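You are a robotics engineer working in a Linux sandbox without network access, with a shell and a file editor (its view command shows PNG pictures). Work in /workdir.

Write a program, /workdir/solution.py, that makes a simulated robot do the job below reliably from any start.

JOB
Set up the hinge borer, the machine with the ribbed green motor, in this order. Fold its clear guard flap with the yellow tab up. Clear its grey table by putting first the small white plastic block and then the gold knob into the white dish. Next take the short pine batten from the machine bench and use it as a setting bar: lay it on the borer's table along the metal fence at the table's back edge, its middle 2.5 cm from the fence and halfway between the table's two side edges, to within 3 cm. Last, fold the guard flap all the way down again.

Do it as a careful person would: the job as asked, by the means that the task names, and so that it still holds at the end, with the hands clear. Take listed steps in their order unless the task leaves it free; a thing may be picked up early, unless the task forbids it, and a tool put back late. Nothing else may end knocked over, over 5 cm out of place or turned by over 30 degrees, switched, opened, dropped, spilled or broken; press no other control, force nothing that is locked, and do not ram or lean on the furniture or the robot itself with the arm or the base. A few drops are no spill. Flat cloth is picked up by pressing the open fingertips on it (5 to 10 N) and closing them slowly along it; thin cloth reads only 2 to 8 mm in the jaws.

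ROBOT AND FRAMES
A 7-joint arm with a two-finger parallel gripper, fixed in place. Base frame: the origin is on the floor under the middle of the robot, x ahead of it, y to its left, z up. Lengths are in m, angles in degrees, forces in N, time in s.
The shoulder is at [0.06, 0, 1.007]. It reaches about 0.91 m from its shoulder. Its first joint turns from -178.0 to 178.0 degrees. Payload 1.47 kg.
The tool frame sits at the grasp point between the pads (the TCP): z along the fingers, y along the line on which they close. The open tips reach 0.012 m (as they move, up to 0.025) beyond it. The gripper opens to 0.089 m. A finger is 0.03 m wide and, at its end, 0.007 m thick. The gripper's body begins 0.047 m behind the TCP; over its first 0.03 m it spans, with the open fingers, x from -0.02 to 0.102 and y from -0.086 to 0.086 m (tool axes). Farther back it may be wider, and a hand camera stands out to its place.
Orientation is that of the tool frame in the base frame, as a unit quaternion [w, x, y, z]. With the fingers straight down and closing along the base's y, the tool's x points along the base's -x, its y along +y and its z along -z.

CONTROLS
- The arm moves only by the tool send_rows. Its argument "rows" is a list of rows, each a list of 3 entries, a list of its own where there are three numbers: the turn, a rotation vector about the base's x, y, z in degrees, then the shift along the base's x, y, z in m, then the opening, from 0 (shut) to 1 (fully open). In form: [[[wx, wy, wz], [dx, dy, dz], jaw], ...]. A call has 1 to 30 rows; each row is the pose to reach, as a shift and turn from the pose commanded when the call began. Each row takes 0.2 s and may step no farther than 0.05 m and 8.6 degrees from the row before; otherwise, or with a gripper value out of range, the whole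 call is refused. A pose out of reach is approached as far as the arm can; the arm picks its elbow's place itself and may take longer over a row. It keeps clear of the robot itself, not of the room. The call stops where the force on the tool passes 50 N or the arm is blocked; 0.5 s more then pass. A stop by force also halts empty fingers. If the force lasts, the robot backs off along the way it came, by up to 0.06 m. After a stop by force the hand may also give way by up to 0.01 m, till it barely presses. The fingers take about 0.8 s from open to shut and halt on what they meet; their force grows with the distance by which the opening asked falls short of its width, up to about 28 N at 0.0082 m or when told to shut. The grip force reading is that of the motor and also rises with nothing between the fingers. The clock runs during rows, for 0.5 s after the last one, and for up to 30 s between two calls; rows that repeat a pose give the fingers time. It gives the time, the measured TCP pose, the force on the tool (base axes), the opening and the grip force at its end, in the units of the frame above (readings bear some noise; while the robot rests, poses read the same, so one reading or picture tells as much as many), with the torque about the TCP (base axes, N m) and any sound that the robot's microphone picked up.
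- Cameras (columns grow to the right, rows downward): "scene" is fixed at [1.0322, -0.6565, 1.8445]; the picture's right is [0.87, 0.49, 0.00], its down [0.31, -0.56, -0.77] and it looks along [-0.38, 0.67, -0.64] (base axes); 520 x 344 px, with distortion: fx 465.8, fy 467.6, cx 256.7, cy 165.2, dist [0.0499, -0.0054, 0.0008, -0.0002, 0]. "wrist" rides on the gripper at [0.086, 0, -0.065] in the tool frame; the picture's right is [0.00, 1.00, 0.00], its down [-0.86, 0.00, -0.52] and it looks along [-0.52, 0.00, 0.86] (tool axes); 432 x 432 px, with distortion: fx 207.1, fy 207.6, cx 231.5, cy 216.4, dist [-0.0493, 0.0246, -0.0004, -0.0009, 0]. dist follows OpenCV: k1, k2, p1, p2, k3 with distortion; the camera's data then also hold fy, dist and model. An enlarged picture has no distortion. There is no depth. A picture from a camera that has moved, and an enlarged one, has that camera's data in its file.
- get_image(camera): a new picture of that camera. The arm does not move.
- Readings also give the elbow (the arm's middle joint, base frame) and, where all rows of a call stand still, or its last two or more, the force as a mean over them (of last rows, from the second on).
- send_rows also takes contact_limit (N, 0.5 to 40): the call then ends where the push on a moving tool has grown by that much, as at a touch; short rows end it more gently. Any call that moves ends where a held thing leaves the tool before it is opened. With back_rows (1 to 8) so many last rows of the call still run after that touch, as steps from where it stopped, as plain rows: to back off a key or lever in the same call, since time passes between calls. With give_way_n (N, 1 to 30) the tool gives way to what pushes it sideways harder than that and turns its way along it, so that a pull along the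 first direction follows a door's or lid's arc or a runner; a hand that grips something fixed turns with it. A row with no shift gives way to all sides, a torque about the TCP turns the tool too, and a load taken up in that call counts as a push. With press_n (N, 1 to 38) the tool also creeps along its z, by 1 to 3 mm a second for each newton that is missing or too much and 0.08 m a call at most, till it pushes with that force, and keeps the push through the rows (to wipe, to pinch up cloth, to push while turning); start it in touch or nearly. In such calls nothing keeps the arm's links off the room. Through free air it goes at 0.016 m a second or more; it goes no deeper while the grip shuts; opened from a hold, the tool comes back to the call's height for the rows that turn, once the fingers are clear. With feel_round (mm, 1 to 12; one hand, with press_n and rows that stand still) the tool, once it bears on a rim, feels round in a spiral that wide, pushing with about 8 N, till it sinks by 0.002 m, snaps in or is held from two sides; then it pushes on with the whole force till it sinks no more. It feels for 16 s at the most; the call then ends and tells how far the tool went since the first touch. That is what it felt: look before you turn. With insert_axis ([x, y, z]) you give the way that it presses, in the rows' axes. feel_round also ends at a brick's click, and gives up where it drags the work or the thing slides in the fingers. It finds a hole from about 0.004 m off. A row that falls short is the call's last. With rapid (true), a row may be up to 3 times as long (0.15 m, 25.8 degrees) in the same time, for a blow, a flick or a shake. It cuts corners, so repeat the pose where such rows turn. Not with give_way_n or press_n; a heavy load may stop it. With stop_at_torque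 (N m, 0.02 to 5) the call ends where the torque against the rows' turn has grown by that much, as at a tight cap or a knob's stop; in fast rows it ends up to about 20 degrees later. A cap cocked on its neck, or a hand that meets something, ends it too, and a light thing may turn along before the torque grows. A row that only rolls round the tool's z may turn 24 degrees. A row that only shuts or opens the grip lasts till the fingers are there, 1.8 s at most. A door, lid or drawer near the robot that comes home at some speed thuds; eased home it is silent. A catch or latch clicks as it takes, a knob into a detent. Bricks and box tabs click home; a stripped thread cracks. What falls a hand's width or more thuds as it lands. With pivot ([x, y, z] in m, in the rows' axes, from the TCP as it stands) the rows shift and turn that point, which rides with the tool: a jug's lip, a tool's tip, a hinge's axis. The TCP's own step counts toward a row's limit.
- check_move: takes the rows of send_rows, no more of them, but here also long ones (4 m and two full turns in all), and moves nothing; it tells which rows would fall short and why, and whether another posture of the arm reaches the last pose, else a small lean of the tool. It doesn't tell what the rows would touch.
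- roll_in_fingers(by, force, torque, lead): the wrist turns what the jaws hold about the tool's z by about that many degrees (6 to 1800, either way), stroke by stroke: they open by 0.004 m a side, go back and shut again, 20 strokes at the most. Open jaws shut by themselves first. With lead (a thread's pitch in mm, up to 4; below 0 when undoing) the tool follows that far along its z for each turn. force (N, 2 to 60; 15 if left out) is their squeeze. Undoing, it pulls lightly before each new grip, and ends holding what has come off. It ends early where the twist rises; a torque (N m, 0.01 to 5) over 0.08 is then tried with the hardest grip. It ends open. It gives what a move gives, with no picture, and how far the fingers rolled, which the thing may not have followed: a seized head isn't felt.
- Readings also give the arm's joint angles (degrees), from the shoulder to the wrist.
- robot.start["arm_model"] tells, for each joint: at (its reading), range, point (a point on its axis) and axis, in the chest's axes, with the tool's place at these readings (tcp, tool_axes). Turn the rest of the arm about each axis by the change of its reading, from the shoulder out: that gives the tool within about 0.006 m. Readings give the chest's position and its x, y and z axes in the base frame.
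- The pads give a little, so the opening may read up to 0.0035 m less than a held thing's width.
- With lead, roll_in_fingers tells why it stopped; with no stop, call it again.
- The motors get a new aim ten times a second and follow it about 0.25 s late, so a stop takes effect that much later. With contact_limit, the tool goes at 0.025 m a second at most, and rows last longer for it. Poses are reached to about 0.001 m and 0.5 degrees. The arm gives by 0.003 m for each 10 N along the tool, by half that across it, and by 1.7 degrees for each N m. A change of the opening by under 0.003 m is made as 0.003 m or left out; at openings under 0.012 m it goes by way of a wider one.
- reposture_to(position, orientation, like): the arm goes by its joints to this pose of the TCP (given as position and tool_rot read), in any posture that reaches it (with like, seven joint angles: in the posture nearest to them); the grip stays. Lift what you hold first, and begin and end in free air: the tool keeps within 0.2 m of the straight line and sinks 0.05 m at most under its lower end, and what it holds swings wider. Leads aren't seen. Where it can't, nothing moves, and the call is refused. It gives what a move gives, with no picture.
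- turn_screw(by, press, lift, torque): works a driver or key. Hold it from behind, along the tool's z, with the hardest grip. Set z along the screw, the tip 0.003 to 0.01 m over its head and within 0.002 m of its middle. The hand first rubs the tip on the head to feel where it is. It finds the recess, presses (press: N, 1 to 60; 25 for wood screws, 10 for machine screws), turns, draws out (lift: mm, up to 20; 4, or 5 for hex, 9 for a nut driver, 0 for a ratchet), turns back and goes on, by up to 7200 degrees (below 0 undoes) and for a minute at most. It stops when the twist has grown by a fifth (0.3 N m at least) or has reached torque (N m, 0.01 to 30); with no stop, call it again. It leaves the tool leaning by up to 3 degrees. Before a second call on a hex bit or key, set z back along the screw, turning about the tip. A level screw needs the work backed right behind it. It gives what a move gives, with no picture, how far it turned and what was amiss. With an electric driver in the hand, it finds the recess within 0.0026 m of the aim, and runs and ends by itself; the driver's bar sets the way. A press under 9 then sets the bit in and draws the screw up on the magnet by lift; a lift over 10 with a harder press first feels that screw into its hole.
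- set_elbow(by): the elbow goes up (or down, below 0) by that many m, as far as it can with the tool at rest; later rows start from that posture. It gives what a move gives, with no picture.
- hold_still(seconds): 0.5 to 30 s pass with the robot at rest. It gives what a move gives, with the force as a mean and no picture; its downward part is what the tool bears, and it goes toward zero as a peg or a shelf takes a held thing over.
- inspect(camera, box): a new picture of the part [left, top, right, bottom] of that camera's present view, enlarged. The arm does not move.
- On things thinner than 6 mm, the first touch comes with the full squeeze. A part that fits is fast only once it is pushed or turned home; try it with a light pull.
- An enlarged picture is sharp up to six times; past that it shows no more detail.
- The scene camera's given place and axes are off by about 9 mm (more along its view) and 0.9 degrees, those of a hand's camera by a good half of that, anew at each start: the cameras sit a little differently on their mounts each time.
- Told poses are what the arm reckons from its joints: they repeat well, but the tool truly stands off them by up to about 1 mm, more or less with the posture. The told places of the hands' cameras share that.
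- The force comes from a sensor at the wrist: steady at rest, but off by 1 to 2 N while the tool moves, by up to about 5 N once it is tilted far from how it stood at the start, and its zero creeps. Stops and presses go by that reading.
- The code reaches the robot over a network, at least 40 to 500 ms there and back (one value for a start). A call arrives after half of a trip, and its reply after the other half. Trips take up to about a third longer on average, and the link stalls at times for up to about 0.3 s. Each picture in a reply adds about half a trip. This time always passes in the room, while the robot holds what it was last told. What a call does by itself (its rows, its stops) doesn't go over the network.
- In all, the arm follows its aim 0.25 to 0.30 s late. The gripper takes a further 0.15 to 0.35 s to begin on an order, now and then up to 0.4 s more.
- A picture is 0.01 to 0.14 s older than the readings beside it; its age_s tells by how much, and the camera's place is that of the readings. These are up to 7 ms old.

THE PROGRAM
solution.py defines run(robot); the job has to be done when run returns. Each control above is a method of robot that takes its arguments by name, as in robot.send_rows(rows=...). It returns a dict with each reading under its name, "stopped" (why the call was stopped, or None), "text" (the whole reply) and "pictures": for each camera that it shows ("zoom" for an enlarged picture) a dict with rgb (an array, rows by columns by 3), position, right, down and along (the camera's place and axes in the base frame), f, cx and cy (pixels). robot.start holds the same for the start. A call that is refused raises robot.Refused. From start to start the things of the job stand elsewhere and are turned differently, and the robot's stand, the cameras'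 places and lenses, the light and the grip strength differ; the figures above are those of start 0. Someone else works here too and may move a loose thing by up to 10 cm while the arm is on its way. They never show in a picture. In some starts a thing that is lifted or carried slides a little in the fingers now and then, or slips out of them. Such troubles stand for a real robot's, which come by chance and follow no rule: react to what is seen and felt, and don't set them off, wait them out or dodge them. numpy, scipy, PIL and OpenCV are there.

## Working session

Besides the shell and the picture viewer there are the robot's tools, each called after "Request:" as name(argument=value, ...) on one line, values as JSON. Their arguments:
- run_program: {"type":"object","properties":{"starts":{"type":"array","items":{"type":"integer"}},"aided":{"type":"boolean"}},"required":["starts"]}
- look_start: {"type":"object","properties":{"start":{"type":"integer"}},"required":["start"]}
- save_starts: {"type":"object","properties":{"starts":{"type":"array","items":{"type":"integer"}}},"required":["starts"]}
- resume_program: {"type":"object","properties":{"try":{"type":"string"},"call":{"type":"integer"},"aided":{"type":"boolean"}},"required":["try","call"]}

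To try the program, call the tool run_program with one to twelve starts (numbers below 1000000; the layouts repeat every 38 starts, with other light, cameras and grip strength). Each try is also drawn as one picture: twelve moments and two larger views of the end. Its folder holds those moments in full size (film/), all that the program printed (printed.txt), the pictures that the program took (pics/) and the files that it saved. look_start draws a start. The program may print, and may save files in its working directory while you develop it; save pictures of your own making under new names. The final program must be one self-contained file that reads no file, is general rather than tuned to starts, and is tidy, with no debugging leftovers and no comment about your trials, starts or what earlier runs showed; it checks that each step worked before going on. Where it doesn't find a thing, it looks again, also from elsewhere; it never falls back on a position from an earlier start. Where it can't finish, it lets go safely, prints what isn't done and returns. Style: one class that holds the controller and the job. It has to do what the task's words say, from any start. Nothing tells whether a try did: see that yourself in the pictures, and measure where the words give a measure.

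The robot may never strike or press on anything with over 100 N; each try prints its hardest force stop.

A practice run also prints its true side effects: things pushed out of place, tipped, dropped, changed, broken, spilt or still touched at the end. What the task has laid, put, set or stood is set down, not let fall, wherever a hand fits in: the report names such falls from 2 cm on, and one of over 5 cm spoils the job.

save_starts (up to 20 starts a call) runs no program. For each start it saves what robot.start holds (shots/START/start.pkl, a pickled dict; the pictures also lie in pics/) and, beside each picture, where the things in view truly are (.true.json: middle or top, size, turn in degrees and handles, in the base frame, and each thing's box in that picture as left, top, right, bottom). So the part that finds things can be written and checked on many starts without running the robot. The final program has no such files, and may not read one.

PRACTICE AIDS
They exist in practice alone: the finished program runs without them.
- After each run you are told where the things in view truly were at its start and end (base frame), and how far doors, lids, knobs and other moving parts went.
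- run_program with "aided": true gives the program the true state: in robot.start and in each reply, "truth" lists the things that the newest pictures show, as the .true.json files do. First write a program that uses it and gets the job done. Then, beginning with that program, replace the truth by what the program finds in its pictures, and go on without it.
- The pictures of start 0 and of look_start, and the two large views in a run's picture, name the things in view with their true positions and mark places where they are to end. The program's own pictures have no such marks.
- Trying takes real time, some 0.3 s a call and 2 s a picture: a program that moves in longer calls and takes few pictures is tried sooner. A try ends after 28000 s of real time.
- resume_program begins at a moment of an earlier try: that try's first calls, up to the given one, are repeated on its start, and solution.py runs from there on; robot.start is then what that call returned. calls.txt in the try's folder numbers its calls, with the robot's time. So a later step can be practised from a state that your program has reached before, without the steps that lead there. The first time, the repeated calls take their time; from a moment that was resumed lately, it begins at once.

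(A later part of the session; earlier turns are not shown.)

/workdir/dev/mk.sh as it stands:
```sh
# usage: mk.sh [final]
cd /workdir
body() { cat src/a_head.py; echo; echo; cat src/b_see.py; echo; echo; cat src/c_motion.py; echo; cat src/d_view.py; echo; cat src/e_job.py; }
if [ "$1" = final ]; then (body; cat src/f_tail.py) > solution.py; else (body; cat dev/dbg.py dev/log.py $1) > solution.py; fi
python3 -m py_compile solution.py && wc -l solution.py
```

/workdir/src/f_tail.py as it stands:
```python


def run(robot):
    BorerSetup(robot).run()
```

View /workdir/dev/t.png

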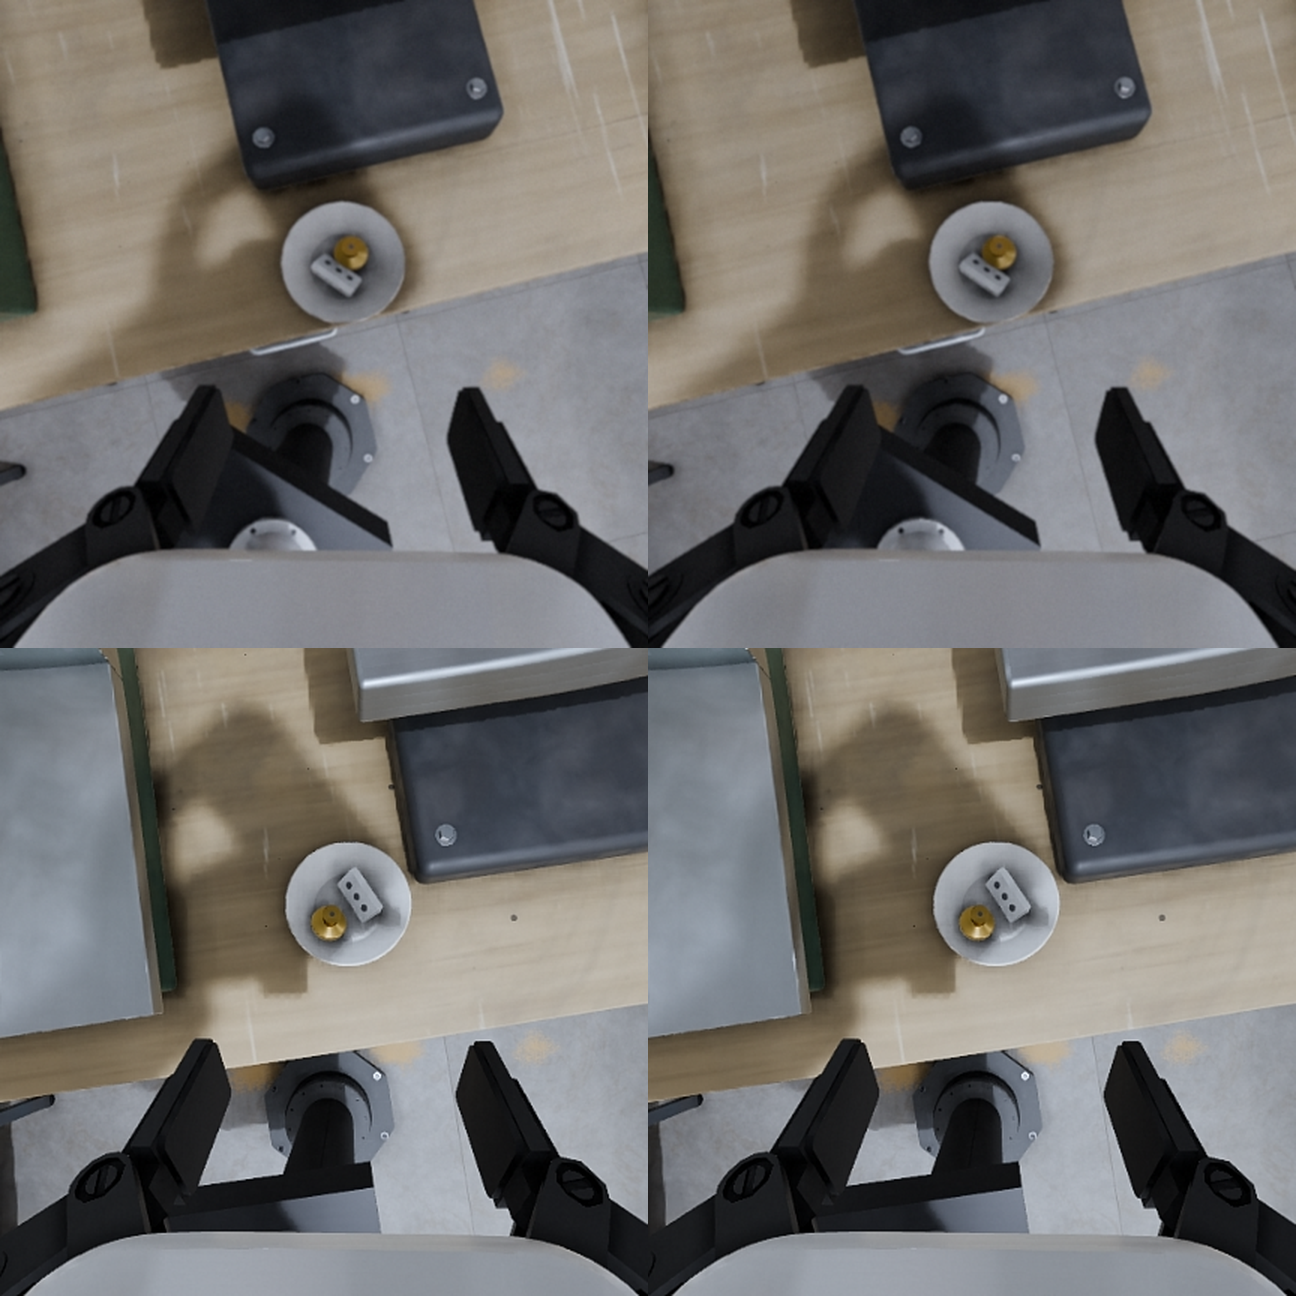

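Request:
run_program(starts=[135,136,137,138,139,140,141,142,143,144,145,146])

```text
start 135: the program ran to its end; ended at 308 s after 131 calls; force stops 0; side effects: none; picture: runs/024_start135/film.png
truly, at the start (base frame, m): hinge borer guard middle [0.478, 0.408, 1.071], turned to -0.0 degrees (shut 0.0, open 100.0); corner block middle [0.535, 0.25, 0.95], turned -158.0 degrees; trinket dish middle [0.718, -0.1, 0.892], turned -145.0 degrees; door knob middle [0.461, 0.42, 0.952], turned -89.0 degrees; pine batten middle [0.644, 0.104, 0.894], turned -135.0 degrees; hinge borer table top [0.472, 0.401, 0.94], turned -45.0 degrees; stay unit middle [0.155, 0.552, 0.927], turned 135.0 degrees
truly, at the end (base frame, m): hinge borer guard middle [0.478, 0.408, 1.071], turned to 0.0 degrees (shut 0.0, open 100.0); corner block middle [0.704, -0.098, 0.898], turned 163.0 degrees; trinket dish middle [0.716, -0.099, 0.892], turned -143.0 degrees; door knob middle [0.728, -0.107, 0.9], turned -122.0 degrees; pine batten middle [0.525, 0.451, 0.954], turned 135.0 degrees; hinge borer table top [0.472, 0.401, 0.94], turned -45.0 degrees; hinge borer spindle middle [0.527, 0.456, 1.058], turned to 0.0 degrees (shut 0.0, open 360.0); stay unit middle [0.155, 0.552, 0.927], turned 135.0 degrees; hinge borer head middle [0.584, 0.513, 1.193], slid to -0.0 (shut 0.0, open 0.075); spare bits drawer middle [0.392, 0.381, 0.75], slid to 0.0 (shut 0.0, open 0.338)
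truly, parts that move: hinge borer guard turns from 0 (shut) to 100 (open) degrees: -0 at the start, -0 to 100 on the way, 0 at the end; hinge borer spindle turns from 0 (shut) to 360 (open) degrees: 0 at the start, 0 to 0 on the way, 0 at the end; hinge borer head slides from 0 (shut) to 75 (open) mm: -0 at the start, -0 to -0 on the way, -0 at the end; hinge borer switch turns from 0 (shut) to 50 (open) degrees: -0 at the start, -0 to -0 on the way, -0 at the end; pillar drill guard turns from 0 (shut) to 95 (open) degrees: 90 at the start, 90 to 90 on the way, 90 at the end; pillar drill switch turns from 0 (shut) to 50 (open) degrees: -0 at the start, -0 to -0 on the way, -0 at the end; pillar drill quill slides from 0 (shut) to 70 (open) mm: -0 at the start, -0 to -0 on the way, -0 at the end; edge tape drawer slides from 0 (shut) to 338 (open) mm: 0 at the start, 0 to 0 on the way, 0 at the end

start 136: the program ran to its end; ended at 327 s after 151 calls; force stops 0; side effects: none; picture: runs/024_start136/film.png
truly, at the start (base frame, m): hinge borer guard middle [0.627, 0.0, 1.071], turned to -0.0 degrees (shut 0.0, open 100.0); corner block middle [0.587, -0.047, 0.95], turned -118.0 degrees; trinket dish middle [0.439, -0.489, 0.892], turned 108.0 degrees; door knob middle [0.681, 0.033, 0.952], turned 32.0 degrees; pine batten middle [0.724, -0.365, 0.894], turned -180.0 degrees; hinge borer table top [0.617, 0.0, 0.94], turned -90.0 degrees
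truly, at the end (base frame, m): hinge borer guard middle [0.626, 0.0, 1.071], turned to 0.2 degrees (shut 0.0, open 100.0); corner block middle [0.433, -0.494, 0.898], turned -159.0 degrees; trinket dish middle [0.443, -0.488, 0.892], turned 109.0 degrees; door knob middle [0.459, -0.48, 0.899], turned 109.0 degrees; pine batten middle [0.69, 0.0, 0.954], turned -90.0 degrees; hinge borer table top [0.617, 0.0, 0.94], turned -90.0 degrees; stay unit middle [0.462, 0.35, 0.927], turned 90.0 degrees; hinge borer head middle [0.776, 0.0, 1.193], slid to -0.0 (shut 0.0, open 0.075); spare bits drawer middle [0.546, 0.043, 0.75], slid to 0.0 (shut 0.0, open 0.338)
truly, parts that move: hinge borer guard turns from 0 (shut) to 100 (open) degrees: -0 at the start, -0 to 100 on the way, 0.2 at the end; pillar drill guard turns from 0 (shut) to 95 (open) degrees: 90 at the start, 90 to 90 on the way, 90 at the end; pillar drill spindle turns from 0 (shut) to 360 (open) degrees: 0 at the start, 0 to 0 on the way, 0 at the end; pillar drill quill slides from 0 (shut) to 70 (open) mm: -0 at the start, -0 to -0 on the way, -0 at the end; hinge borer switch turns from 0 (shut) to 50 (open) degrees: -0 at the start, -0 to -0 on the way, -0 at the end; edge tape drawer slides from 0 (shut) to 338 (open) mm: 0 at the start, 0 to 0 on the way, 0 at the end; hinge borer head slides from 0 (shut) to 75 (open) mm: -0 at the start, -0 to -0 on the way, -0 at the end; hinge borer feed lever turns from 0 (shut) to 50 (open) degrees: -0 at the start, -0 to -0 on the way, -0 at the end

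start 137: the program ran to its end; ended at 296 s after 143 calls; force stops 1, the hardest at 54 N; side effects: none; picture: runs/024_start137/film.png
truly, at the start (base frame, m): hinge borer guard middle [0.584, -0.372, 1.071], turned to -0.0 degrees (shut 0.0, open 100.0); corner block middle [0.546, -0.423, 0.95], turned 162.0 degrees; trinket dish middle [0.106, -0.608, 0.892], turned 176.0 degrees; door knob middle [0.653, -0.406, 0.952], turned -94.0 degrees; pine batten middle [0.351, -0.634, 0.894], turned 135.0 degrees; hinge borer table top [0.578, -0.366, 0.94], turned -135.0 degrees
truly, at the end (base frame, m): hinge borer guard middle [0.584, -0.372, 1.071], turned to -0.0 degrees (shut 0.0, open 100.0); corner block middle [0.089, -0.608, 0.898], turned -158.0 degrees; trinket dish middle [0.105, -0.604, 0.892], turned -175.0 degrees; door knob middle [0.11, -0.59, 0.9], turned 130.0 degrees; pine batten middle [0.63, -0.417, 0.954], turned -135.0 degrees; hinge borer table top [0.578, -0.366, 0.94], turned -135.0 degrees; hinge borer spindle middle [0.633, -0.421, 1.058], turned to 0.0 degrees (shut 0.0, open 360.0); hinge borer head middle [0.69, -0.478, 1.193], slid to -0.0 (shut 0.0, open 0.075); spare bits drawer middle [0.558, -0.286, 0.75], slid to 0.0 (shut 0.0, open 0.338); hinge borer switch middle [0.524, -0.602, 1.004], turned to -0.0 degrees (shut 0.0, open 50.0)
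truly, parts that move: hinge borer guard turns from 0 (shut) to 100 (open) degrees: -0 at the start, -0 to 100 on the way, -0 at the end; pillar drill guard turns from 0 (shut) to 95 (open) degrees: 90 at the start, 90 to 90 on the way, 90 at the end; pillar drill spindle turns from 0 (shut) to 360 (open) degrees: 0 at the start, 0 to 0 on the way, 0 at the end; pillar drill quill slides from 0 (shut) to 70 (open) mm: -0 at the start, -0 to -0 on the way, -0 at the end; pillar drill switch turns from 0 (shut) to 50 (open) degrees: -0 at the start, -0 to -0 on the way, -0 at the end; hinge borer switch turns from 0 (shut) to 50 (open) degrees: -0 at the start, -0 to -0 on the way, -0 at the end; edge tape drawer slides from 0 (shut) to 338 (open) mm: 0 at the start, 0 to 0 on the way, 0 at the end; hinge borer spindle turns from 0 (shut) to 360 (open) degrees: 0 at the start, 0 to 0 on the way, 0 at the end

start 138: the program ran to its end; ended at 390 s after 180 calls; force stops 1, the hardest at 50 N; side effects: none; picture: runs/024_start138/film.png
truly, at the start (base frame, m): hinge borer guard middle [0.527, 0.0, 1.071], turned to -0.0 degrees (shut 0.0, open 100.0); corner block middle [0.515, -0.016, 0.95], turned -83.0 degrees; trinket dish middle [0.341, -0.387, 0.892], turned -178.0 degrees; door knob middle [0.579, 0.101, 0.952], turned 154.0 degrees; pine batten middle [0.638, -0.377, 0.894], turned -180.0 degrees; hinge borer table top [0.518, 0.0, 0.94], turned -90.0 degrees; hinge borer head middle [0.676, 0.0, 1.193], slid to -0.0 (shut 0.0, open 0.075); hinge borer switch middle [0.647, -0.205, 1.004], turned to -0.0 degrees (shut 0.0, open 50.0); hinge borer feed lever middle [0.639, -0.163, 1.509], turned to -0.0 degrees (shut 0.0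, open 50.0); stay unit middle [0.374, 0.35, 0.927], turned 90.0 degrees
truly, at the end (base frame, m): hinge borer guard middle [0.527, 0.0, 1.071], turned to -0.0 degrees (shut 0.0, open 100.0); corner block middle [0.351, -0.378, 0.893], turned 39.0 degrees; trinket dish middle [0.338, -0.388, 0.892], turned -179.0 degrees; door knob middle [0.324, -0.395, 0.9], turned 100.0 degrees; pine batten middle [0.589, -0.001, 0.954], turned -90.0 degrees; hinge borer table top [0.518, 0.0, 0.94], turned -90.0 degrees; stay unit middle [0.374, 0.35, 0.927], turned 90.0 degrees; hinge borer head middle [0.676, 0.0, 1.193], slid to -0.0 (shut 0.0, open 0.075); spare bits drawer middle [0.446, 0.042, 0.75], slid to 0.0 (shut 0.0, open 0.338)
truly, parts that move: hinge borer guard turns from 0 (shut) to 100 (open) degrees: -0 at the start, -0 to 100 on the way, -0 at the end; hinge borer head slides from 0 (shut) to 75 (open) mm: -0 at the start, -0 to -0 on the way, -0 at the end; hinge borer switch turns from 0 (shut) to 50 (open) degrees: -0 at the start, -0 to -0 on the way, -0 at the end; hinge borer feed lever turns from 0 (shut) to 50 (open) degrees: -0 at the start, -0 to -0 on the way, -0 at the end; pillar drill guard turns from 0 (shut) to 95 (open) degrees: 90 at the start, 90 to 90 on the way, 90 at the end; pillar drill switch turns from 0 (shut) to 50 (open) degrees: -0 at the start, -0 to -0 on the way, -0 at the end; pillar drill quill slides from 0 (shut) to 70 (open) mm: -0 at the start, -0 to -0 on the way, -0 at the end; edge tape drawer slides from 0 (shut) to 338 (open) mm: 0 at the start, 0 to 0 on the way, 0 at the end

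start 139: the program ran to its end; ended at 258 s after 130 calls; force stops 0; side effects: none; picture: runs/024_start139/film.png
truly, at the start (base frame, m): hinge borer guard middle [0.577, -0.05, 1.071], turned to -0.0 degrees (shut 0.0, open 100.0); corner block middle [0.55, -0.203, 0.95], turned -2.0 degrees; trinket dish middle [0.387, -0.521, 0.892], turned 62.0 degrees; door knob middle [0.635, 0.092, 0.952], turned 87.0 degrees; pine batten middle [0.569, -0.402, 0.894], turned -180.0 degrees; hinge borer table top [0.568, -0.05, 0.94], turned -90.0 degrees; hinge borer spindle middle [0.645, -0.05, 1.058], turned to 0.0 degrees (shut 0.0, open 360.0)
truly, at the end (base frame, m): hinge borer guard middle [0.577, -0.05, 1.071], turned to 0.0 degrees (shut 0.0, open 100.0); corner block middle [0.389, -0.533, 0.898], turned -36.0 degrees; trinket dish middle [0.381, -0.526, 0.892], turned 63.0 degrees; door knob middle [0.365, -0.524, 0.9], turned 60.0 degrees; pine batten middle [0.64, -0.051, 0.954], turned 90.0 degrees; hinge borer table top [0.568, -0.05, 0.94], turned -90.0 degrees; hinge borer spindle middle [0.645, -0.05, 1.058], turned to 0.0 degrees (shut 0.0, open 360.0); stay unit middle [0.45, 0.329, 0.927], turned 90.0 degrees; hinge borer head middle [0.726, -0.05, 1.193], slid to -0.0 (shut 0.0, open 0.075); spare bits drawer middle [0.496, -0.007, 0.75], slid to 0.0 (shut 0.0, open 0.338)
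truly, parts that move: hinge borer guard turns from 0 (shut) to 100 (open) degrees: -0 at the start, -0 to 100 on the way, 0 at the end; hinge borer spindle turns from 0 (shut) to 360 (open) degrees: 0 at the start, 0 to 0 on the way, 0 at the end; hinge borer head slides from 0 (shut) to 75 (open) mm: -0 at the start, -0 to -0 on the way, -0 at the end; pillar drill guard turns from 0 (shut) to 95 (open) degrees: 90 at the start, 90 to 90 on the way, 90 at the end; pillar drill quill slides from 0 (shut) to 70 (open) mm: -0 at the start, -0 to -0 on the way, -0 at the end; pillar drill spindle turns from 0 (shut) to 360 (open) degrees: 0 at the start, 0 to 0 on the way, 0 at the end; hinge borer switch turns from 0 (shut) to 50 (open) degrees: -0 at the start, -0 to -0 on the way, -0 at the end; edge tape drawer slides from 0 (shut) to 338 (open) mm: 0 at the start, 0 to 0 on the way, 0 at the end

start 140: the program ran to its end; ended at 296 s after 145 calls; force stops 0; side effects: none; picture: runs/024_start140/film.png
truly, at the start (base frame, m): hinge borer guard middle [0.577, 0.0, 1.071], turned to -0.0 degrees (shut 0.0, open 100.0); corner block middle [0.576, -0.209, 0.95], turned 172.0 degrees; trinket dish middle [0.414, -0.513, 0.892], turned 49.0 degrees; door knob middle [0.551, 0.068, 0.952], turned 103.0 degrees; pine batten middle [0.58, -0.366, 0.894], turned -180.0 degrees; hinge borer table top [0.567, 0.0, 0.94], turned -90.0 degrees; stay unit middle [0.41, 0.35, 0.927], turned 90.0 degrees; hinge borer spindle middle [0.645, 0.0, 1.058], turned to 0.0 degrees (shut 0.0, open 360.0); hinge borer head middle [0.726, 0.0, 1.193], slid to -0.0 (shut 0.0, open 0.075)
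truly, at the end (base frame, m): hinge borer guard middle [0.576, 0.0, 1.071], turned to 1.4 degrees (shut 0.0, open 100.0); corner block middle [0.405, -0.507, 0.898], turned 141.0 degrees; trinket dish middle [0.412, -0.512, 0.892], turned 50.0 degrees; door knob middle [0.421, -0.523, 0.899], turned -142.0 degrees; pine batten middle [0.64, 0.002, 0.954], turned 90.0 degrees; hinge borer table top [0.567, 0.0, 0.94], turned -90.0 degrees; hinge borer spindle middle [0.645, 0.0, 1.058], turned to 0.0 degrees (shut 0.0, open 360.0); stay unit middle [0.41, 0.35, 0.927], turned 90.0 degrees; hinge borer head middle [0.726, 0.0, 1.193], slid to -0.0 (shut 0.0, open 0.075); spare bits drawer middle [0.496, 0.043, 0.75], slid to 0.0 (shut 0.0, open 0.338)
truly, parts that move: hinge borer guard turns from 0 (shut) to 100 (open) degrees: -0 at the start, -0 to 100 on the way, 1.4 at the end; hinge borer spindle turns from 0 (shut) to 360 (open) degrees: 0 at the start, 0 to 0 on the way, 0 at the end; hinge borer head slides from 0 (shut) to 75 (open) mm: -0 at the start, -0 to -0 on the way, -0 at the end; hinge borer feed lever turns from 0 (shut) to 50 (open) degrees: -0 at the start, -0 to -0 on the way, -0 at the end; hinge borer switch turns from 0 (shut) to 50 (open) degrees: -0 at the start, -0 to -0 on the way, -0 at the end; pillar drill guard turns from 0 (shut) to 95 (open) degrees: 90 at the start, 90 to 90 on the way, 90 at the end; pillar drill switch turns from 0 (shut) to 50 (open) degrees: -0 at the start, -0 to -0 on the way, -0 at the end; pillar drill quill slides from 0 (shut) to 70 (open) mm: -0 at the start, -0 to -0 on the way, -0 at the end

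start 141: the program ran to its end; ended at 302 s after 133 calls; force stops 0; side effects: none; picture: runs/024_start141/film.png
truly, at the start (base frame, m): hinge borer guard middle [0.677, -0.05, 1.071], turned to -0.0 degrees (shut 0.0, open 100.0); corner block middle [0.589, -0.259, 0.95], turned -162.0 degrees; trinket dish middle [0.483, -0.54, 0.892], turned -78.0 degrees; door knob middle [0.615, 0.064, 0.952], turned -75.0 degrees; pine batten middle [0.733, -0.445, 0.894], turned -180.0 degrees; hinge borer table top [0.668, -0.05, 0.94], turned -90.0 degrees
truly, at the end (base frame, m): hinge borer guard middle [0.677, -0.05, 1.071], turned to 0.0 degrees (shut 0.0, open 100.0); corner block middle [0.463, -0.535, 0.898], turned 172.0 degrees; trinket dish middle [0.481, -0.538, 0.892], turned -80.0 degrees; door knob middle [0.491, -0.545, 0.9], turned -94.0 degrees; pine batten middle [0.741, -0.051, 0.954], turned -90.0 degrees; hinge borer table top [0.668, -0.05, 0.94], turned -90.0 degrees; hinge borer spindle middle [0.745, -0.05, 1.058], turned to 0.0 degrees (shut 0.0, open 360.0); stay unit middle [0.526, 0.3, 0.927], turned 90.0 degrees; hinge borer head middle [0.826, -0.05, 1.193], slid to -0.0 (shut 0.0, open 0.075); spare bits drawer middle [0.596, -0.007, 0.75], slid to 0.0 (shut 0.0, open 0.338)
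truly, parts that move: hinge borer guard turns from 0 (shut) to 100 (open) degrees: -0 at the start, -0 to 100 on the way, 0 at the end; pillar drill guard turns from 0 (shut) to 95 (open) degrees: 90 at the start, 90 to 90 on the way, 90 at the end; hinge borer switch turns from 0 (shut) to 50 (open) degrees: -0 at the start, -0 to -0 on the way, -0 at the end; pillar drill quill slides from 0 (shut) to 70 (open) mm: -0 at the start, -0 to -0 on the way, -0 at the end; pillar drill switch turns from 0 (shut) to 50 (open) degrees: -0 at the start, -0 to -0 on the way, -0 at the end; hinge borer spindle turns from 0 (shut) to 360 (open) degrees: 0 at the start, 0 to 0 on the way, 0 at the end; edge tape drawer slides from 0 (shut) to 338 (open) mm: 0 at the start, 0 to 0 on the way, 0 at the end; hinge borer head slides from 0 (shut) to 75 (open) mm: -0 at the start, -0 to -0 on the way, -0 at the end

start 142: the program ran to its end; ended at 274 s after 125 calls; force stops 0; side effects: none; picture: runs/024_start142/film.png
truly, at the start (base frame, m): hinge borer guard middle [0.478, -0.408, 1.071], turned to -0.0 degrees (shut 0.0, open 100.0); corner block middle [0.315, -0.426, 0.95], turned -12.0 degrees; trinket dish middle [0.03, -0.612, 0.892], turned -177.0 degrees; door knob middle [0.514, -0.245, 0.952], turned 101.0 degrees; pine batten middle [0.224, -0.631, 0.894], turned 135.0 degrees; hinge borer table top [0.472, -0.401, 0.94], turned -135.0 degrees
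truly, at the end (base frame, m): hinge borer guard middle [0.478, -0.408, 1.071], turned to 0.0 degrees (shut 0.0, open 100.0); corner block middle [0.034, -0.62, 0.898], turned -42.0 degrees; trinket dish middle [0.026, -0.612, 0.892], turned -176.0 degrees; door knob middle [0.011, -0.604, 0.9], turned 57.0 degrees; pine batten middle [0.523, -0.452, 0.954], turned -135.0 degrees; hinge borer table top [0.472, -0.401, 0.94], turned -135.0 degrees; hinge borer spindle middle [0.527, -0.456, 1.058], turned to 0.0 degrees (shut 0.0, open 360.0); stay unit middle [0.607, -0.041, 0.927], turned 45.0 degrees; hinge borer head middle [0.584, -0.513, 1.193], slid to -0.0 (shut 0.0, open 0.075); spare bits drawer middle [0.452, -0.321, 0.75], slid to 0.0 (shut 0.0, open 0.338)
truly, parts that move: hinge borer guard turns from 0 (shut) to 100 (open) degrees: -0 at the start, -0 to 100 on the way, 0 at the end; pillar drill guard turns from 0 (shut) to 95 (open) degrees: 90 at the start, 90 to 90 on the way, 90 at the end; pillar drill spindle turns from 0 (shut) to 360 (open) degrees: 0 at the start, 0 to 0 on the way, 0 at the end; pillar drill quill slides from 0 (shut) to 70 (open) mm: -0 at the start, -0 to -0 on the way, -0 at the end; edge tape drawer slides from 0 (shut) to 338 (open) mm: 0 at the start, 0 to 0 on the way, 0 at the end; hinge borer spindle turns from 0 (shut) to 360 (open) degrees: 0 at the start, 0 to 0 on the way, 0 at the end; hinge borer switch turns from 0 (shut) to 50 (open) degrees: -0 at the start, -0 to -0 on the way, -0 at the end; hinge borer head slides from 0 (shut) to 75 (open) mm: -0 at the start, -0 to -0 on the way, -0 at the end

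start 143: the program ran to its end; ended at 338 s after 152 calls; force stops 0; side effects: none; picture: runs/024_start143/film.png
truly, at the start (base frame, m): hinge borer guard middle [0.577, -0.05, 1.071], turned to -0.0 degrees (shut 0.0, open 100.0); corner block middle [0.582, -0.206, 0.95], turned -130.0 degrees; trinket dish middle [0.405, -0.639, 0.892], turned 166.0 degrees; door knob middle [0.626, 0.105, 0.952], turned -10.0 degrees; pine batten middle [0.666, -0.48, 0.894], turned -180.0 degrees; hinge borer table top [0.568, -0.05, 0.94], turned -90.0 degrees; hinge borer switch middle [0.697, -0.255, 1.004], turned to -0.0 degrees (shut 0.0, open 50.0)
truly, at the end (base frame, m): hinge borer guard middle [0.577, -0.05, 1.071], turned to -0.0 degrees (shut 0.0, open 100.0); corner block middle [0.387, -0.635, 0.898], turned 170.0 degrees; trinket dish middle [0.401, -0.635, 0.892], turned 164.0 degrees; door knob middle [0.41, -0.645, 0.9], turned -103.0 degrees; pine batten middle [0.641, -0.051, 0.954], turned -90.0 degrees; hinge borer table top [0.568, -0.05, 0.94], turned -90.0 degrees; stay unit middle [0.421, 0.3, 0.927], turned 90.0 degrees; hinge borer head middle [0.726, -0.05, 1.193], slid to -0.0 (shut 0.0, open 0.075); spare bits drawer middle [0.496, -0.007, 0.75], slid to 0.0 (shut 0.0, open 0.338)
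truly, parts that move: hinge borer guard turns from 0 (shut) to 100 (open) degrees: -0 at the start, -0 to 100 on the way, -0 at the end; hinge borer switch turns from 0 (shut) to 50 (open) degrees: -0 at the start, -0 to -0 on the way, -0 at the end; edge tape drawer slides from 0 (shut) to 338 (open) mm: 0 at the start, 0 to 0 on the way, 0 at the end; hinge borer head slides from 0 (shut) to 75 (open) mm: -0 at the start, -0 to -0 on the way, -0 at the end; hinge borer spindle turns from 0 (shut) to 360 (open) degrees: 0 at the start, 0 to 0 on the way, 0 at the end; spare bits drawer slides from 0 (shut) to 338 (open) mm: 0 at the start, 0 to 0 on the way, 0 at the end

start 144: the program ran to its end; ended at 427 s after 188 calls; force stops 0; side effects: none; picture: runs/024_start144/film.png
truly, at the start (base frame, m): hinge borer guard middle [0.627, -0.05, 1.071], turned to -0.0 degrees (shut 0.0, open 100.0); corner block middle [0.524, -0.248, 0.95], turned 72.0 degrees; trinket dish middle [0.456, -0.555, 0.892], turned 132.0 degrees; door knob middle [0.686, -0.027, 0.952], turned -127.0 degrees; pine batten middle [0.489, -0.441, 0.894], turned -180.0 degrees; hinge borer table top [0.618, -0.05, 0.94], turned -90.0 degrees
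truly, at the end (base frame, m): hinge borer guard middle [0.627, -0.05, 1.071], turned to 0.0 degrees (shut 0.0, open 100.0); corner block middle [0.465, -0.549, 0.898], turned 29.0 degrees; trinket dish middle [0.456, -0.554, 0.892], turned 131.0 degrees; door knob middle [0.44, -0.561, 0.9], turned -156.0 degrees; pine batten middle [0.692, -0.049, 0.954], turned -90.0 degrees; hinge borer table top [0.618, -0.05, 0.94], turned -90.0 degrees; hinge borer spindle middle [0.695, -0.05, 1.058], turned to 0.0 degrees (shut 0.0, open 360.0); stay unit middle [0.472, 0.3, 0.927], turned 90.0 degrees; hinge borer head middle [0.776, -0.05, 1.193], slid to -0.0 (shut 0.0, open 0.075); spare bits drawer middle [0.546, -0.007, 0.75], slid to 0.0 (shut 0.0, open 0.338)
truly, parts that move: hinge borer guard turns from 0 (shut) to 100 (open) degrees: -0 at the start, -0 to 100 on the way, 0 at the end; pillar drill guard turns from 0 (shut) to 95 (open) degrees: 90 at the start, 90 to 90 on the way, 90 at the end; hinge borer switch turns from 0 (shut) to 50 (open) degrees: -0 at the start, -0 to -0 on the way, -0 at the end; pillar drill quill slides from 0 (shut) to 70 (open) mm: -0 at the start, -0 to -0 on the way, -0 at the end; pillar drill switch turns from 0 (shut) to 50 (open) degrees: -0 at the start, -0 to -0 on the way, -0 at the end; edge tape drawer slides from 0 (shut) to 338 (open) mm: 0 at the start, 0 to 0 on the way, 0 at the end; hinge borer spindle turns from 0 (shut) to 360 (open) degrees: 0 at the start, 0 to 0 on the way, 0 at the end; pillar drill spindle turns from 0 (shut) to 360 (open) degrees: 0 at the start, 0 to 0 on the way, 0 at the end

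start 145: the program ran to its end; ended at 334 s after 142 calls; force stops 0; side effects: none; picture: runs/024_start145/film.png
truly, at the start (base frame, m): hinge borer guard middle [0.627, 0.0, 1.071], turned to -0.0 degrees (shut 0.0, open 100.0); corner block middle [0.587, -0.068, 0.95], turned 144.0 degrees; trinket dish middle [0.458, -0.512, 0.892], turned 112.0 degrees; door knob middle [0.666, 0.069, 0.952], turned -171.0 degrees; pine batten middle [0.702, -0.32, 0.894], turned 180.0 degrees; hinge borer table top [0.618, 0.0, 0.94], turned -90.0 degrees
truly, at the end (base frame, m): hinge borer guard middle [0.627, 0.0, 1.071], turned to 0.0 degrees (shut 0.0, open 100.0); corner block middle [0.454, -0.502, 0.898], turned 89.0 degrees; trinket dish middle [0.457, -0.513, 0.892], turned 113.0 degrees; door knob middle [0.457, -0.528, 0.9], turned 180.0 degrees; pine batten middle [0.689, 0.0, 0.954], turned 90.0 degrees; hinge borer table top [0.618, 0.0, 0.94], turned -90.0 degrees; stay unit middle [0.5, 0.377, 0.927], turned 90.0 degrees; hinge borer head middle [0.776, 0.0, 1.193], slid to -0.0 (shut 0.0, open 0.075); spare bits drawer middle [0.546, 0.042, 0.75], slid to 0.0 (shut 0.0, open 0.338)
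truly, parts that move: hinge borer guard turns from 0 (shut) to 100 (open) degrees: -0 at the start, -0 to 100 on the way, 0 at the end; hinge borer switch turns from 0 (shut) to 50 (open) degrees: -0 at the start, -0 to -0 on the way, -0 at the end; edge tape drawer slides from 0 (shut) to 338 (open) mm: 0 at the start, 0 to 0 on the way, 0 at the end; hinge borer head slides from 0 (shut) to 75 (open) mm: -0 at the start, -0 to -0 on the way, -0 at the end; hinge borer spindle turns from 0 (shut) to 360 (open) degrees: 0 at the start, 0 to 0 on the way, 0 at the end; spare bits drawer slides from 0 (shut) to 338 (open) mm: 0 at the start, 0 to 0 on the way, 0 at the end

start 146: the program ran to its end; ended at 254 s after 124 calls; force stops 0; side effects: none; picture: runs/024_start146/film.png
truly, at the start (base frame, m): hinge borer guard middle [0.577, -0.05, 1.071], turned to -0.0 degrees (shut 0.0, open 100.0); corner block middle [0.592, -0.242, 0.95], turned 84.0 degrees; trinket dish middle [0.398, -0.673, 0.892], turned -73.0 degrees; door knob middle [0.497, 0.075, 0.952], turned 120.0 degrees; pine batten middle [0.537, -0.409, 0.894], turned -180.0 degrees; hinge borer table top [0.568, -0.05, 0.94], turned -90.0 degrees; hinge borer spindle middle [0.645, -0.05, 1.058], turned to 0.0 degrees (shut 0.0, open 360.0); hinge borer head middle [0.726, -0.05, 1.193], slid to -0.0 (shut 0.0, open 0.075)
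truly, at the end (base frame, m): hinge borer guard middle [0.577, -0.05, 1.071], turned to -0.0 degrees (shut 0.0, open 100.0); corner block middle [0.412, -0.662, 0.898], turned 33.0 degrees; trinket dish middle [0.398, -0.666, 0.892], turned -67.0 degrees; door knob middle [0.391, -0.682, 0.9], turned 59.0 degrees; pine batten middle [0.641, -0.05, 0.954], turned 90.0 degrees; hinge borer table top [0.568, -0.05, 0.94], turned -90.0 degrees; hinge borer spindle middle [0.645, -0.05, 1.058], turned to 0.0 degrees (shut 0.0, open 360.0); hinge borer head middle [0.726, -0.05, 1.193], slid to -0.0 (shut 0.0, open 0.075); hinge borer switch middle [0.697, -0.255, 1.004], turned to -0.0 degrees (shut 0.0, open 50.0); stay unit middle [0.41, 0.3, 0.927], turned 90.0 degrees
truly, parts that move: hinge borer guard turns from 0 (shut) to 100 (open) degrees: -0 at the start, -0 to 100 on the way, -0 at the end; hinge borer spindle turns from 0 (shut) to 360 (open) degrees: 0 at the start, 0 to 0 on the way, 0 at the end; hinge borer head slides from 0 (shut) to 75 (open) mm: -0 at the start, -0 to -0 on the way, -0 at the end; hinge borer switch turns from 0 (shut) to 50 (open) degrees: -0 at the start, -0 to -0 on the way, -0 at the end; hinge borer feed lever turns from 0 (shut) to 50 (open) degrees: -0 at the start, -0 to -0 on the way, -0 at the end; pillar drill guard turns from 0 (shut) to 95 (open) degrees: 90 at the start, 90 to 90 on the way, 90 at the end; pillar drill quill slides from 0 (shut) to 70 (open) mm: -0 at the start, -0 to -0 on the way, -0 at the end; pillar drill switch turns from 0 (shut) to 50 (open) degrees: -0 at the start, -0 to -0 on the way, -0 at the end
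```

```bash
cd /workdir && for d in runs/024_*; do echo -n "$(cat $d/printed.txt)"; done; grep -n -i "stop\|force" runs/024_start137/calls.txt runs/024_start138/calls.txt | head; head -3 runs/024_start137/calls.txt; cat dev/log.py | head -60; cat dev/dbg.py | head -70
```

```text
1 5.5 s send_rows
2 5.5 s get_image
3 9.1 s send_rows


FULL = dict(block='corner block', knob='door knob', dish='trinket dish', batten='pine batten')
def desc(pose):
    p,R=pose;z=R[:,2];pit=np.degrees(np.arccos(np.clip(-z[2],-1,1)));h=np.degrees(np.arctan2(z[1],z[0])) if pit>1 else heading_of(R)
    roll=heading_of(aim(h,pit).T@R);return f'h{h:.0f}/p{pit:.0f}/r{roll:.0f}'
class Logged(BorerSetup):
    ev = None
    def say(self, *a, key=None):
        self.robot.out('##', *a)
        if key: self.ev = (self.ev or []) + [f'{self.robot.n}:{key}']
    def err(self, name, pose):
        t = self.robot.truth.get(FULL[name])
        if pose is None: return 'NONE'
        s = f'{(pose[0]*1e3).round()} h{heading_of(pose[1]):.0f} up{pose[1][2].round(1)}'
        if t:
            e = (pose[0] - (np.array(t['centre']) - self.origin) @ self.axes) * 1e3
            s += f" err{e.round(1)} {wrap(heading_of(self.axes @ pose[1]) - t['yaw'], 180):.0f} tilt{t['tilt']:.0f}"
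            if np.linalg.norm(e) > 6: self.say(key=f'ERR-{name}{np.linalg.norm(e):.0f}')
        return s
    def recognise(self, name, views, radius):
        p = super().recognise(name, views, radius)
        self.say('recognise', name, len(views), radius, self.err(name, p), p and 'fit %.2f shown %.2f' % (outline_fit(name, views, p[0][None], p[1][None])[0], shown_share(name, views[-1], *p)), key=None if p else 'none-' + name)
        return p
    def measure_borer(self, views):
        q = super().measure_borer(views); s = ''
        if 'hinge borer table' in self.robot.truth:
            o, R = self.robot.true_frame(); s = (((self.origin - o) @ R)[:2] * 1e3).round(1), round(wrap(heading_of(self.axes) - heading_of(R)), 2)
        self.say('measure', len(views), round(q, 2), s, np.degrees(self.mount[:3]), self.mount[3:] * 1e3); self.q = q; return q
    def guard_angle(self, e):
        a = super().guard_angle(e); t = self.robot.truth.get('hinge borer guard', {}).get('now')
        self.say('guard', e, a, t, key=f'guard{a if a is None else round(a)}'); return a
    def take(self, name, path, *a):
        self.say('TAKE', name, desc(path[2]), a[1:]); r = super().take(name, path, *a); self.say('TOOK', r, key=f'take-{name}-{desc(path[2])}-{r}'); return r
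    def take_in(self, r):
        h = self.held; super().take_in(r)
        if h and not self.held: self.say('LOST', key='LOST')
    def travel(self, g):
        r = super().travel(g)
        if not r: self.say('NOROUTE', key='NOROUTE')
        return r
    def go_to_view(self, *a, **k):
        r = super().go_to_view(*a, **k); self.say('VIEW', r, desc(self.pose), key=None if r else 'NOVIEW'); return r
def _wrap(n):
    def g(self, *a, **k):
        self.say(n, [x for x in a if isinstance(x, str)], key=n if n in ('sweep_out', 'drag', 'push_batten') else None); return getattr(BorerSetup, n)(self, *a, **k)
    setattr(Logged, n, g)
for _n in ('sweep_out', 'drag', 'push_batten', 'find', 'put_down_in_dish', 'check_dish', 'withdraw', 'lay_batten', 'fold_guard'): _wrap(_n)
def run(robot):
    s = Spy(robot); j = Logged(s); s.job = j
    try: j.run()
    finally:
        s.save(); print(f"q{getattr(j, 'q', 0):.2f} t{j.reading['time']:.0f} n{s.n}", *(j.ev or []))


# ---- development wrapper (not part of the solution) ----
import pickle, time
np.set_printoptions(precision=4, suppress=True, linewidth=200)
class Spy:
    def __init__(s, robot, verbose=True):
        s.r = robot; s.start = robot.start; s.Refused = robot.Refused; s.job = None; s.n = 0; s.truth = {}; s.pics = []; s.verbose = verbose
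        s.eat(robot.start); s.f = open('moves.txt', 'w')
    def out(s, *a): print(*a, file=s.f, flush=True)
    def eat(s, r):
        for t in r.get('truth') or []: s.truth[t['name']] = t
    def __getattr__(s, name):
        f = getattr(s.r, name)
        def g(**kw):
            s.n += 1
            try: r = f(**kw)
            except s.Refused as e:
                s.out(s.n, name, 'REFUSED', e, np.round(kw.get('like', 0))); s.job.ev = (s.job.ev or []) + ['R']; raise
            s.eat(r); j = s.job
            if name in ('get_image', 'inspect'):
                P = dict(r['pictures']['zoom' if name == 'inspect' else kw['camera']], cam=kw['camera'], n=s.n, truth=r.get('truth'), reading={k: v for k, v in j.reading.items() if k not in ('pictures', 'text', 'truth')}, guard=j.guard, held=j.held, o=j.origin, Rm=j.axes, mount=j.mount.copy(), things=dict(j.things), alltruth=dict(s.truth), width=j.width)
                s.pics.append(P)
            elif 'position' in r and s.verbose:
                old = j.reading; j.reading = r; p, R = j.pose; j.reading = old
                extra = {k: v for k, v in kw.items() if k not in ('rows', 'position', 'orientation', 'like')}
                dq = np.abs(np.array(kw['like']) - r['joint angles']).max().round(1) if 'like' in kw else ''
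                snd = [l for l in r['text'].split('\n') if l.split(':')[0] not in ('time','position','tool_rot','contact_force','moment','opening','grasp_force','joint angles','elbow','chest position','chest axes','joints allow a turn about the tool\'s z of','stopped')]
                s.out(s.n, name[:4], f"t{r['time']:.0f}", p, 'z', R[:, 2].round(2), 'F', (np.array(r['contact_force']) @ j.axes).round(1), 'op', r['opening'], r['grasp_force'], 'q', np.round(r['joint angles']).astype(int).tolist(), dq, extra or '', (r['stopped'] or '')[:60], [l for l in snd if not l.startswith(('stopped','mean force'))] or '')
            return r
        return g
    def true_frame(s):
        tb = s.truth['hinge borer table']
        return np.array([*tb['top'][:2], 0.]), turn('z', tb['yaw'] + 90)
    def true_things(s):
        j = s.job; out = {}
        for n, k in (('corner block', 'block'), ('door knob', 'knob'), ('trinket dish', 'dish'), ('pine batten', 'batten')):
            if n in s.truth:
                t = s.truth[n]; out[k] = ((np.array(t['centre']) - j.origin) @ j.axes, j.axes.T @ turn('z', t['yaw']))
        return out
    def save(s): pickle.dump(s.pics, open('log.pkl', 'wb'))
def aided(robot):
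    s = Spy(robot); j = BorerSetup(s); s.job = j
    j.origin, j.axes = s.true_frame(); j.things = s.true_things()
    return s, j

def to(j, path):
    pl = j.plan_posture(path)
    if pl is None: print('NO PLAN', path[0][0]); return False
    ok = j.travel(pl[0])
    if not ok: print('NO TRAVEL')
    return ok
def touch(j, d, L, tag):
    p, R = j.pose; j.glide([(p + L * np.array(d, float), R)], 0.0012, contact_limit=2.5); pp = j.pose[0]
    print('==TOUCH', tag, pp, bool(j.reading['stopped']), 'model', {k: round(float(v), 4) for k, v in j.gaps(hand_boxes(j.reading['opening']), pp[None], j.pose[1][None]).items() if v < .012})
    j.glide([(p, R)], 0.005)
```

View /workdir/runs/024_start137/film.png

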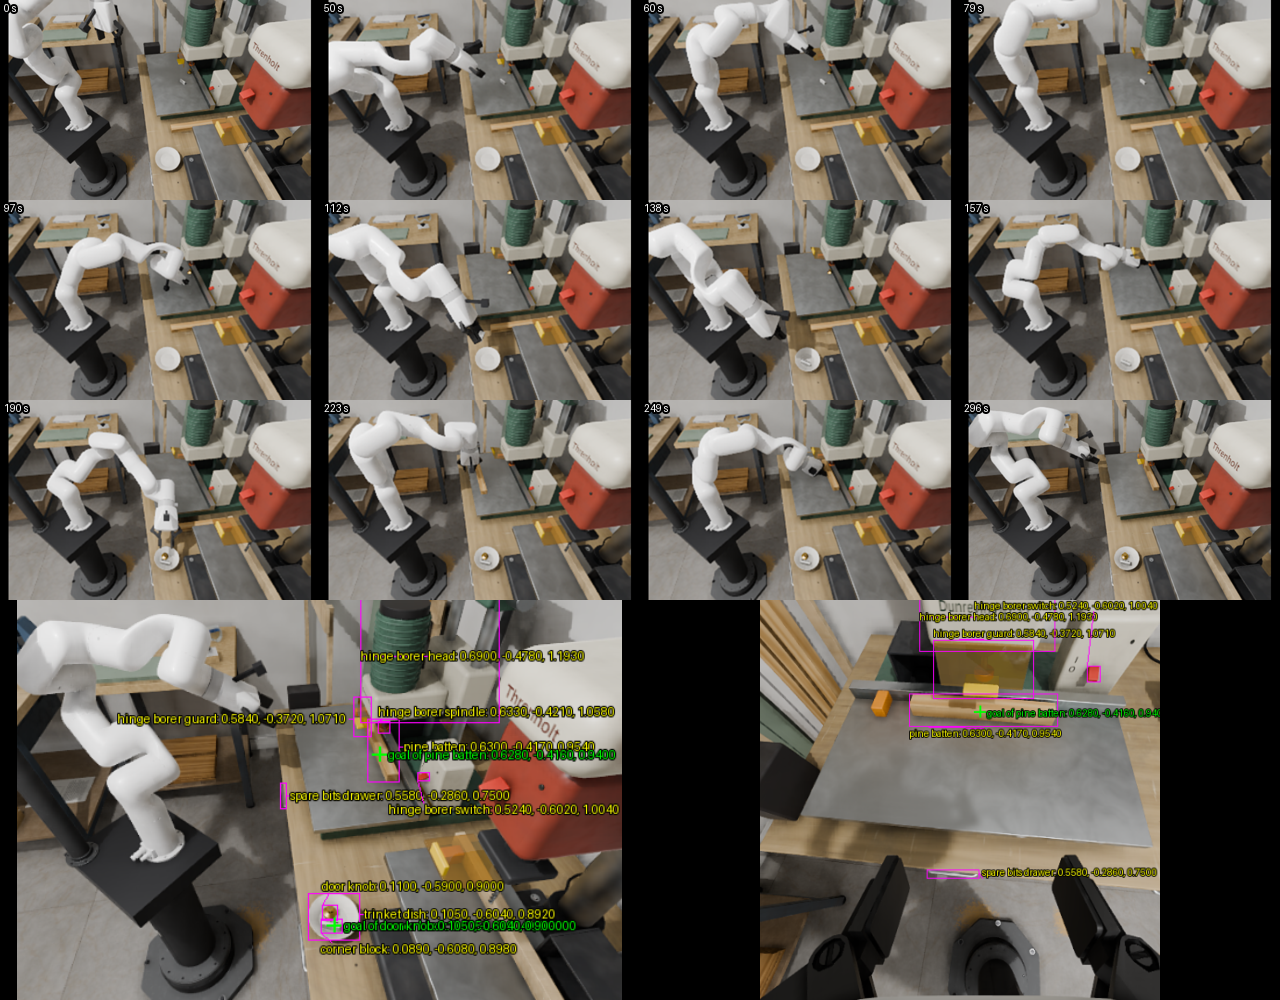

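```bash
cd /workdir && cp solution.py dev/final_v1.py && sh dev/mk.sh
```

```text
1803 solution.py
```

Request:
run_program(starts=[137,138], aided=true)

```text
start 137: the program ran to its end; ended at 309 s after 142 calls; force stops 1, the hardest at 58 N; side effects: none; picture: runs/025_start137/film.png
truly, at the start (base frame, m): hinge borer guard middle [0.584, -0.372, 1.071], turned to -0.0 degrees (shut 0.0, open 100.0); corner block middle [0.546, -0.423, 0.95], turned 162.0 degrees; trinket dish middle [0.106, -0.608, 0.892], turned 176.0 degrees; door knob middle [0.653, -0.406, 0.952], turned -94.0 degrees; pine batten middle [0.351, -0.634, 0.894], turned 135.0 degrees; hinge borer table top [0.578, -0.366, 0.94], turned -135.0 degrees
truly, at the end (base frame, m): hinge borer guard middle [0.584, -0.372, 1.071], turned to -0.0 degrees (shut 0.0, open 100.0); corner block middle [0.094, -0.616, 0.898], turned -159.0 degrees; trinket dish middle [0.11, -0.612, 0.892], turned 180.0 degrees; door knob middle [0.126, -0.609, 0.9], turned 169.0 degrees; pine batten middle [0.629, -0.417, 0.954], turned 45.0 degrees; hinge borer table top [0.578, -0.366, 0.94], turned -135.0 degrees; hinge borer spindle middle [0.633, -0.421, 1.058], turned to 0.0 degrees (shut 0.0, open 360.0); hinge borer head middle [0.69, -0.478, 1.193], slid to -0.0 (shut 0.0, open 0.075); spare bits drawer middle [0.558, -0.286, 0.75], slid to 0.0 (shut 0.0, open 0.338); hinge borer switch middle [0.524, -0.602, 1.004], turned to -0.0 degrees (shut 0.0, open 50.0)
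truly, parts that move: hinge borer guard turns from 0 (shut) to 100 (open) degrees: -0 at the start, -0 to 100 on the way, -0 at the end; pillar drill guard turns from 0 (shut) to 95 (open) degrees: 90 at the start, 90 to 90 on the way, 90 at the end; pillar drill spindle turns from 0 (shut) to 360 (open) degrees: 0 at the start, 0 to 0 on the way, 0 at the end; pillar drill quill slides from 0 (shut) to 70 (open) mm: -0 at the start, -0 to -0 on the way, -0 at the end; pillar drill switch turns from 0 (shut) to 50 (open) degrees: -0 at the start, -0 to -0 on the way, -0 at the end; hinge borer switch turns from 0 (shut) to 50 (open) degrees: -0 at the start, -0 to -0 on the way, -0 at the end; edge tape drawer slides from 0 (shut) to 338 (open) mm: 0 at the start, 0 to 0 on the way, 0 at the end; hinge borer spindle turns from 0 (shut) to 360 (open) degrees: 0 at the start, 0 to 0 on the way, 0 at the end
q0.85 t309 n142 17:guard100 29:ERR-block10 31:take-block-h27/p44/r-180-True 34:ERR-dish24 R R 46:ERR-dish26 54:sweep_out 73:take-knob-h0/p61/r0-True 93:take-batten-h-0/p15/r0-True 102:push_batten 137:guard0

start 138: the program ran to its end; ended at 384 s after 184 calls; force stops 0; side effects: none; picture: runs/025_start138/film.png
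truly, at the start (base frame, m): hinge borer guard middle [0.527, 0.0, 1.071], turned to -0.0 degrees (shut 0.0, open 100.0); corner block middle [0.515, -0.016, 0.95], turned -83.0 degrees; trinket dish middle [0.341, -0.387, 0.892], turned -178.0 degrees; door knob middle [0.579, 0.101, 0.952], turned 154.0 degrees; pine batten middle [0.638, -0.377, 0.894], turned -180.0 degrees; hinge borer table top [0.518, 0.0, 0.94], turned -90.0 degrees; hinge borer head middle [0.676, 0.0, 1.193], slid to -0.0 (shut 0.0, open 0.075); hinge borer switch middle [0.647, -0.205, 1.004], turned to -0.0 degrees (shut 0.0, open 50.0); hinge borer feed lever middle [0.639, -0.163, 1.509], turned to -0.0 degrees (shut 0.0, open 50.0); stay unit middle [0.374, 0.35, 0.927], turned 90.0 degrees
truly, at the end (base frame, m): hinge borer guard middle [0.527, 0.0, 1.071], turned to -0.0 degrees (shut 0.0, open 100.0); corner block middle [0.337, -0.4, 0.898], turned -121.0 degrees; trinket dish middle [0.341, -0.39, 0.892], turned -175.0 degrees; door knob middle [0.342, -0.373, 0.9], turned 72.0 degrees; pine batten middle [0.589, -0.003, 0.954], turned -90.0 degrees; hinge borer table top [0.518, 0.0, 0.94], turned -90.0 degrees; stay unit middle [0.374, 0.35, 0.927], turned 90.0 degrees; hinge borer head middle [0.676, 0.0, 1.193], slid to -0.0 (shut 0.0, open 0.075); spare bits drawer middle [0.446, 0.042, 0.75], slid to 0.0 (shut 0.0, open 0.338)
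truly, parts that move: hinge borer guard turns from 0 (shut) to 100 (open) degrees: -0 at the start, -0 to 100 on the way, -0 at the end; hinge borer head slides from 0 (shut) to 75 (open) mm: -0 at the start, -0 to -0 on the way, -0 at the end; hinge borer switch turns from 0 (shut) to 50 (open) degrees: -0 at the start, -0 to -0 on the way, -0 at the end; hinge borer feed lever turns from 0 (shut) to 50 (open) degrees: -0 at the start, -0 to -0 on the way, -0 at the end; pillar drill guard turns from 0 (shut) to 95 (open) degrees: 90 at the start, 90 to 90 on the way, 90 at the end; pillar drill switch turns from 0 (shut) to 50 (open) degrees: -0 at the start, -0 to -0 on the way, -0 at the end; pillar drill quill slides from 0 (shut) to 70 (open) mm: -0 at the start, -0 to -0 on the way, -0 at the end; edge tape drawer slides from 0 (shut) to 338 (open) mm: 0 at the start, 0 to 0 on the way, 0 at the end
q0.84 t384 n184 31:guard97 38:guard98 51:take-block-h85/p44/r180-True 53:LOST 69:take-block-h97/p35/r180-True 71:LOST 86:take-block-h82/p0/r-0-True 106:take-knob-h0/p55/r0-True 125:take-batten-h0/p40/r0-True 136:push_batten 179:guard0
```

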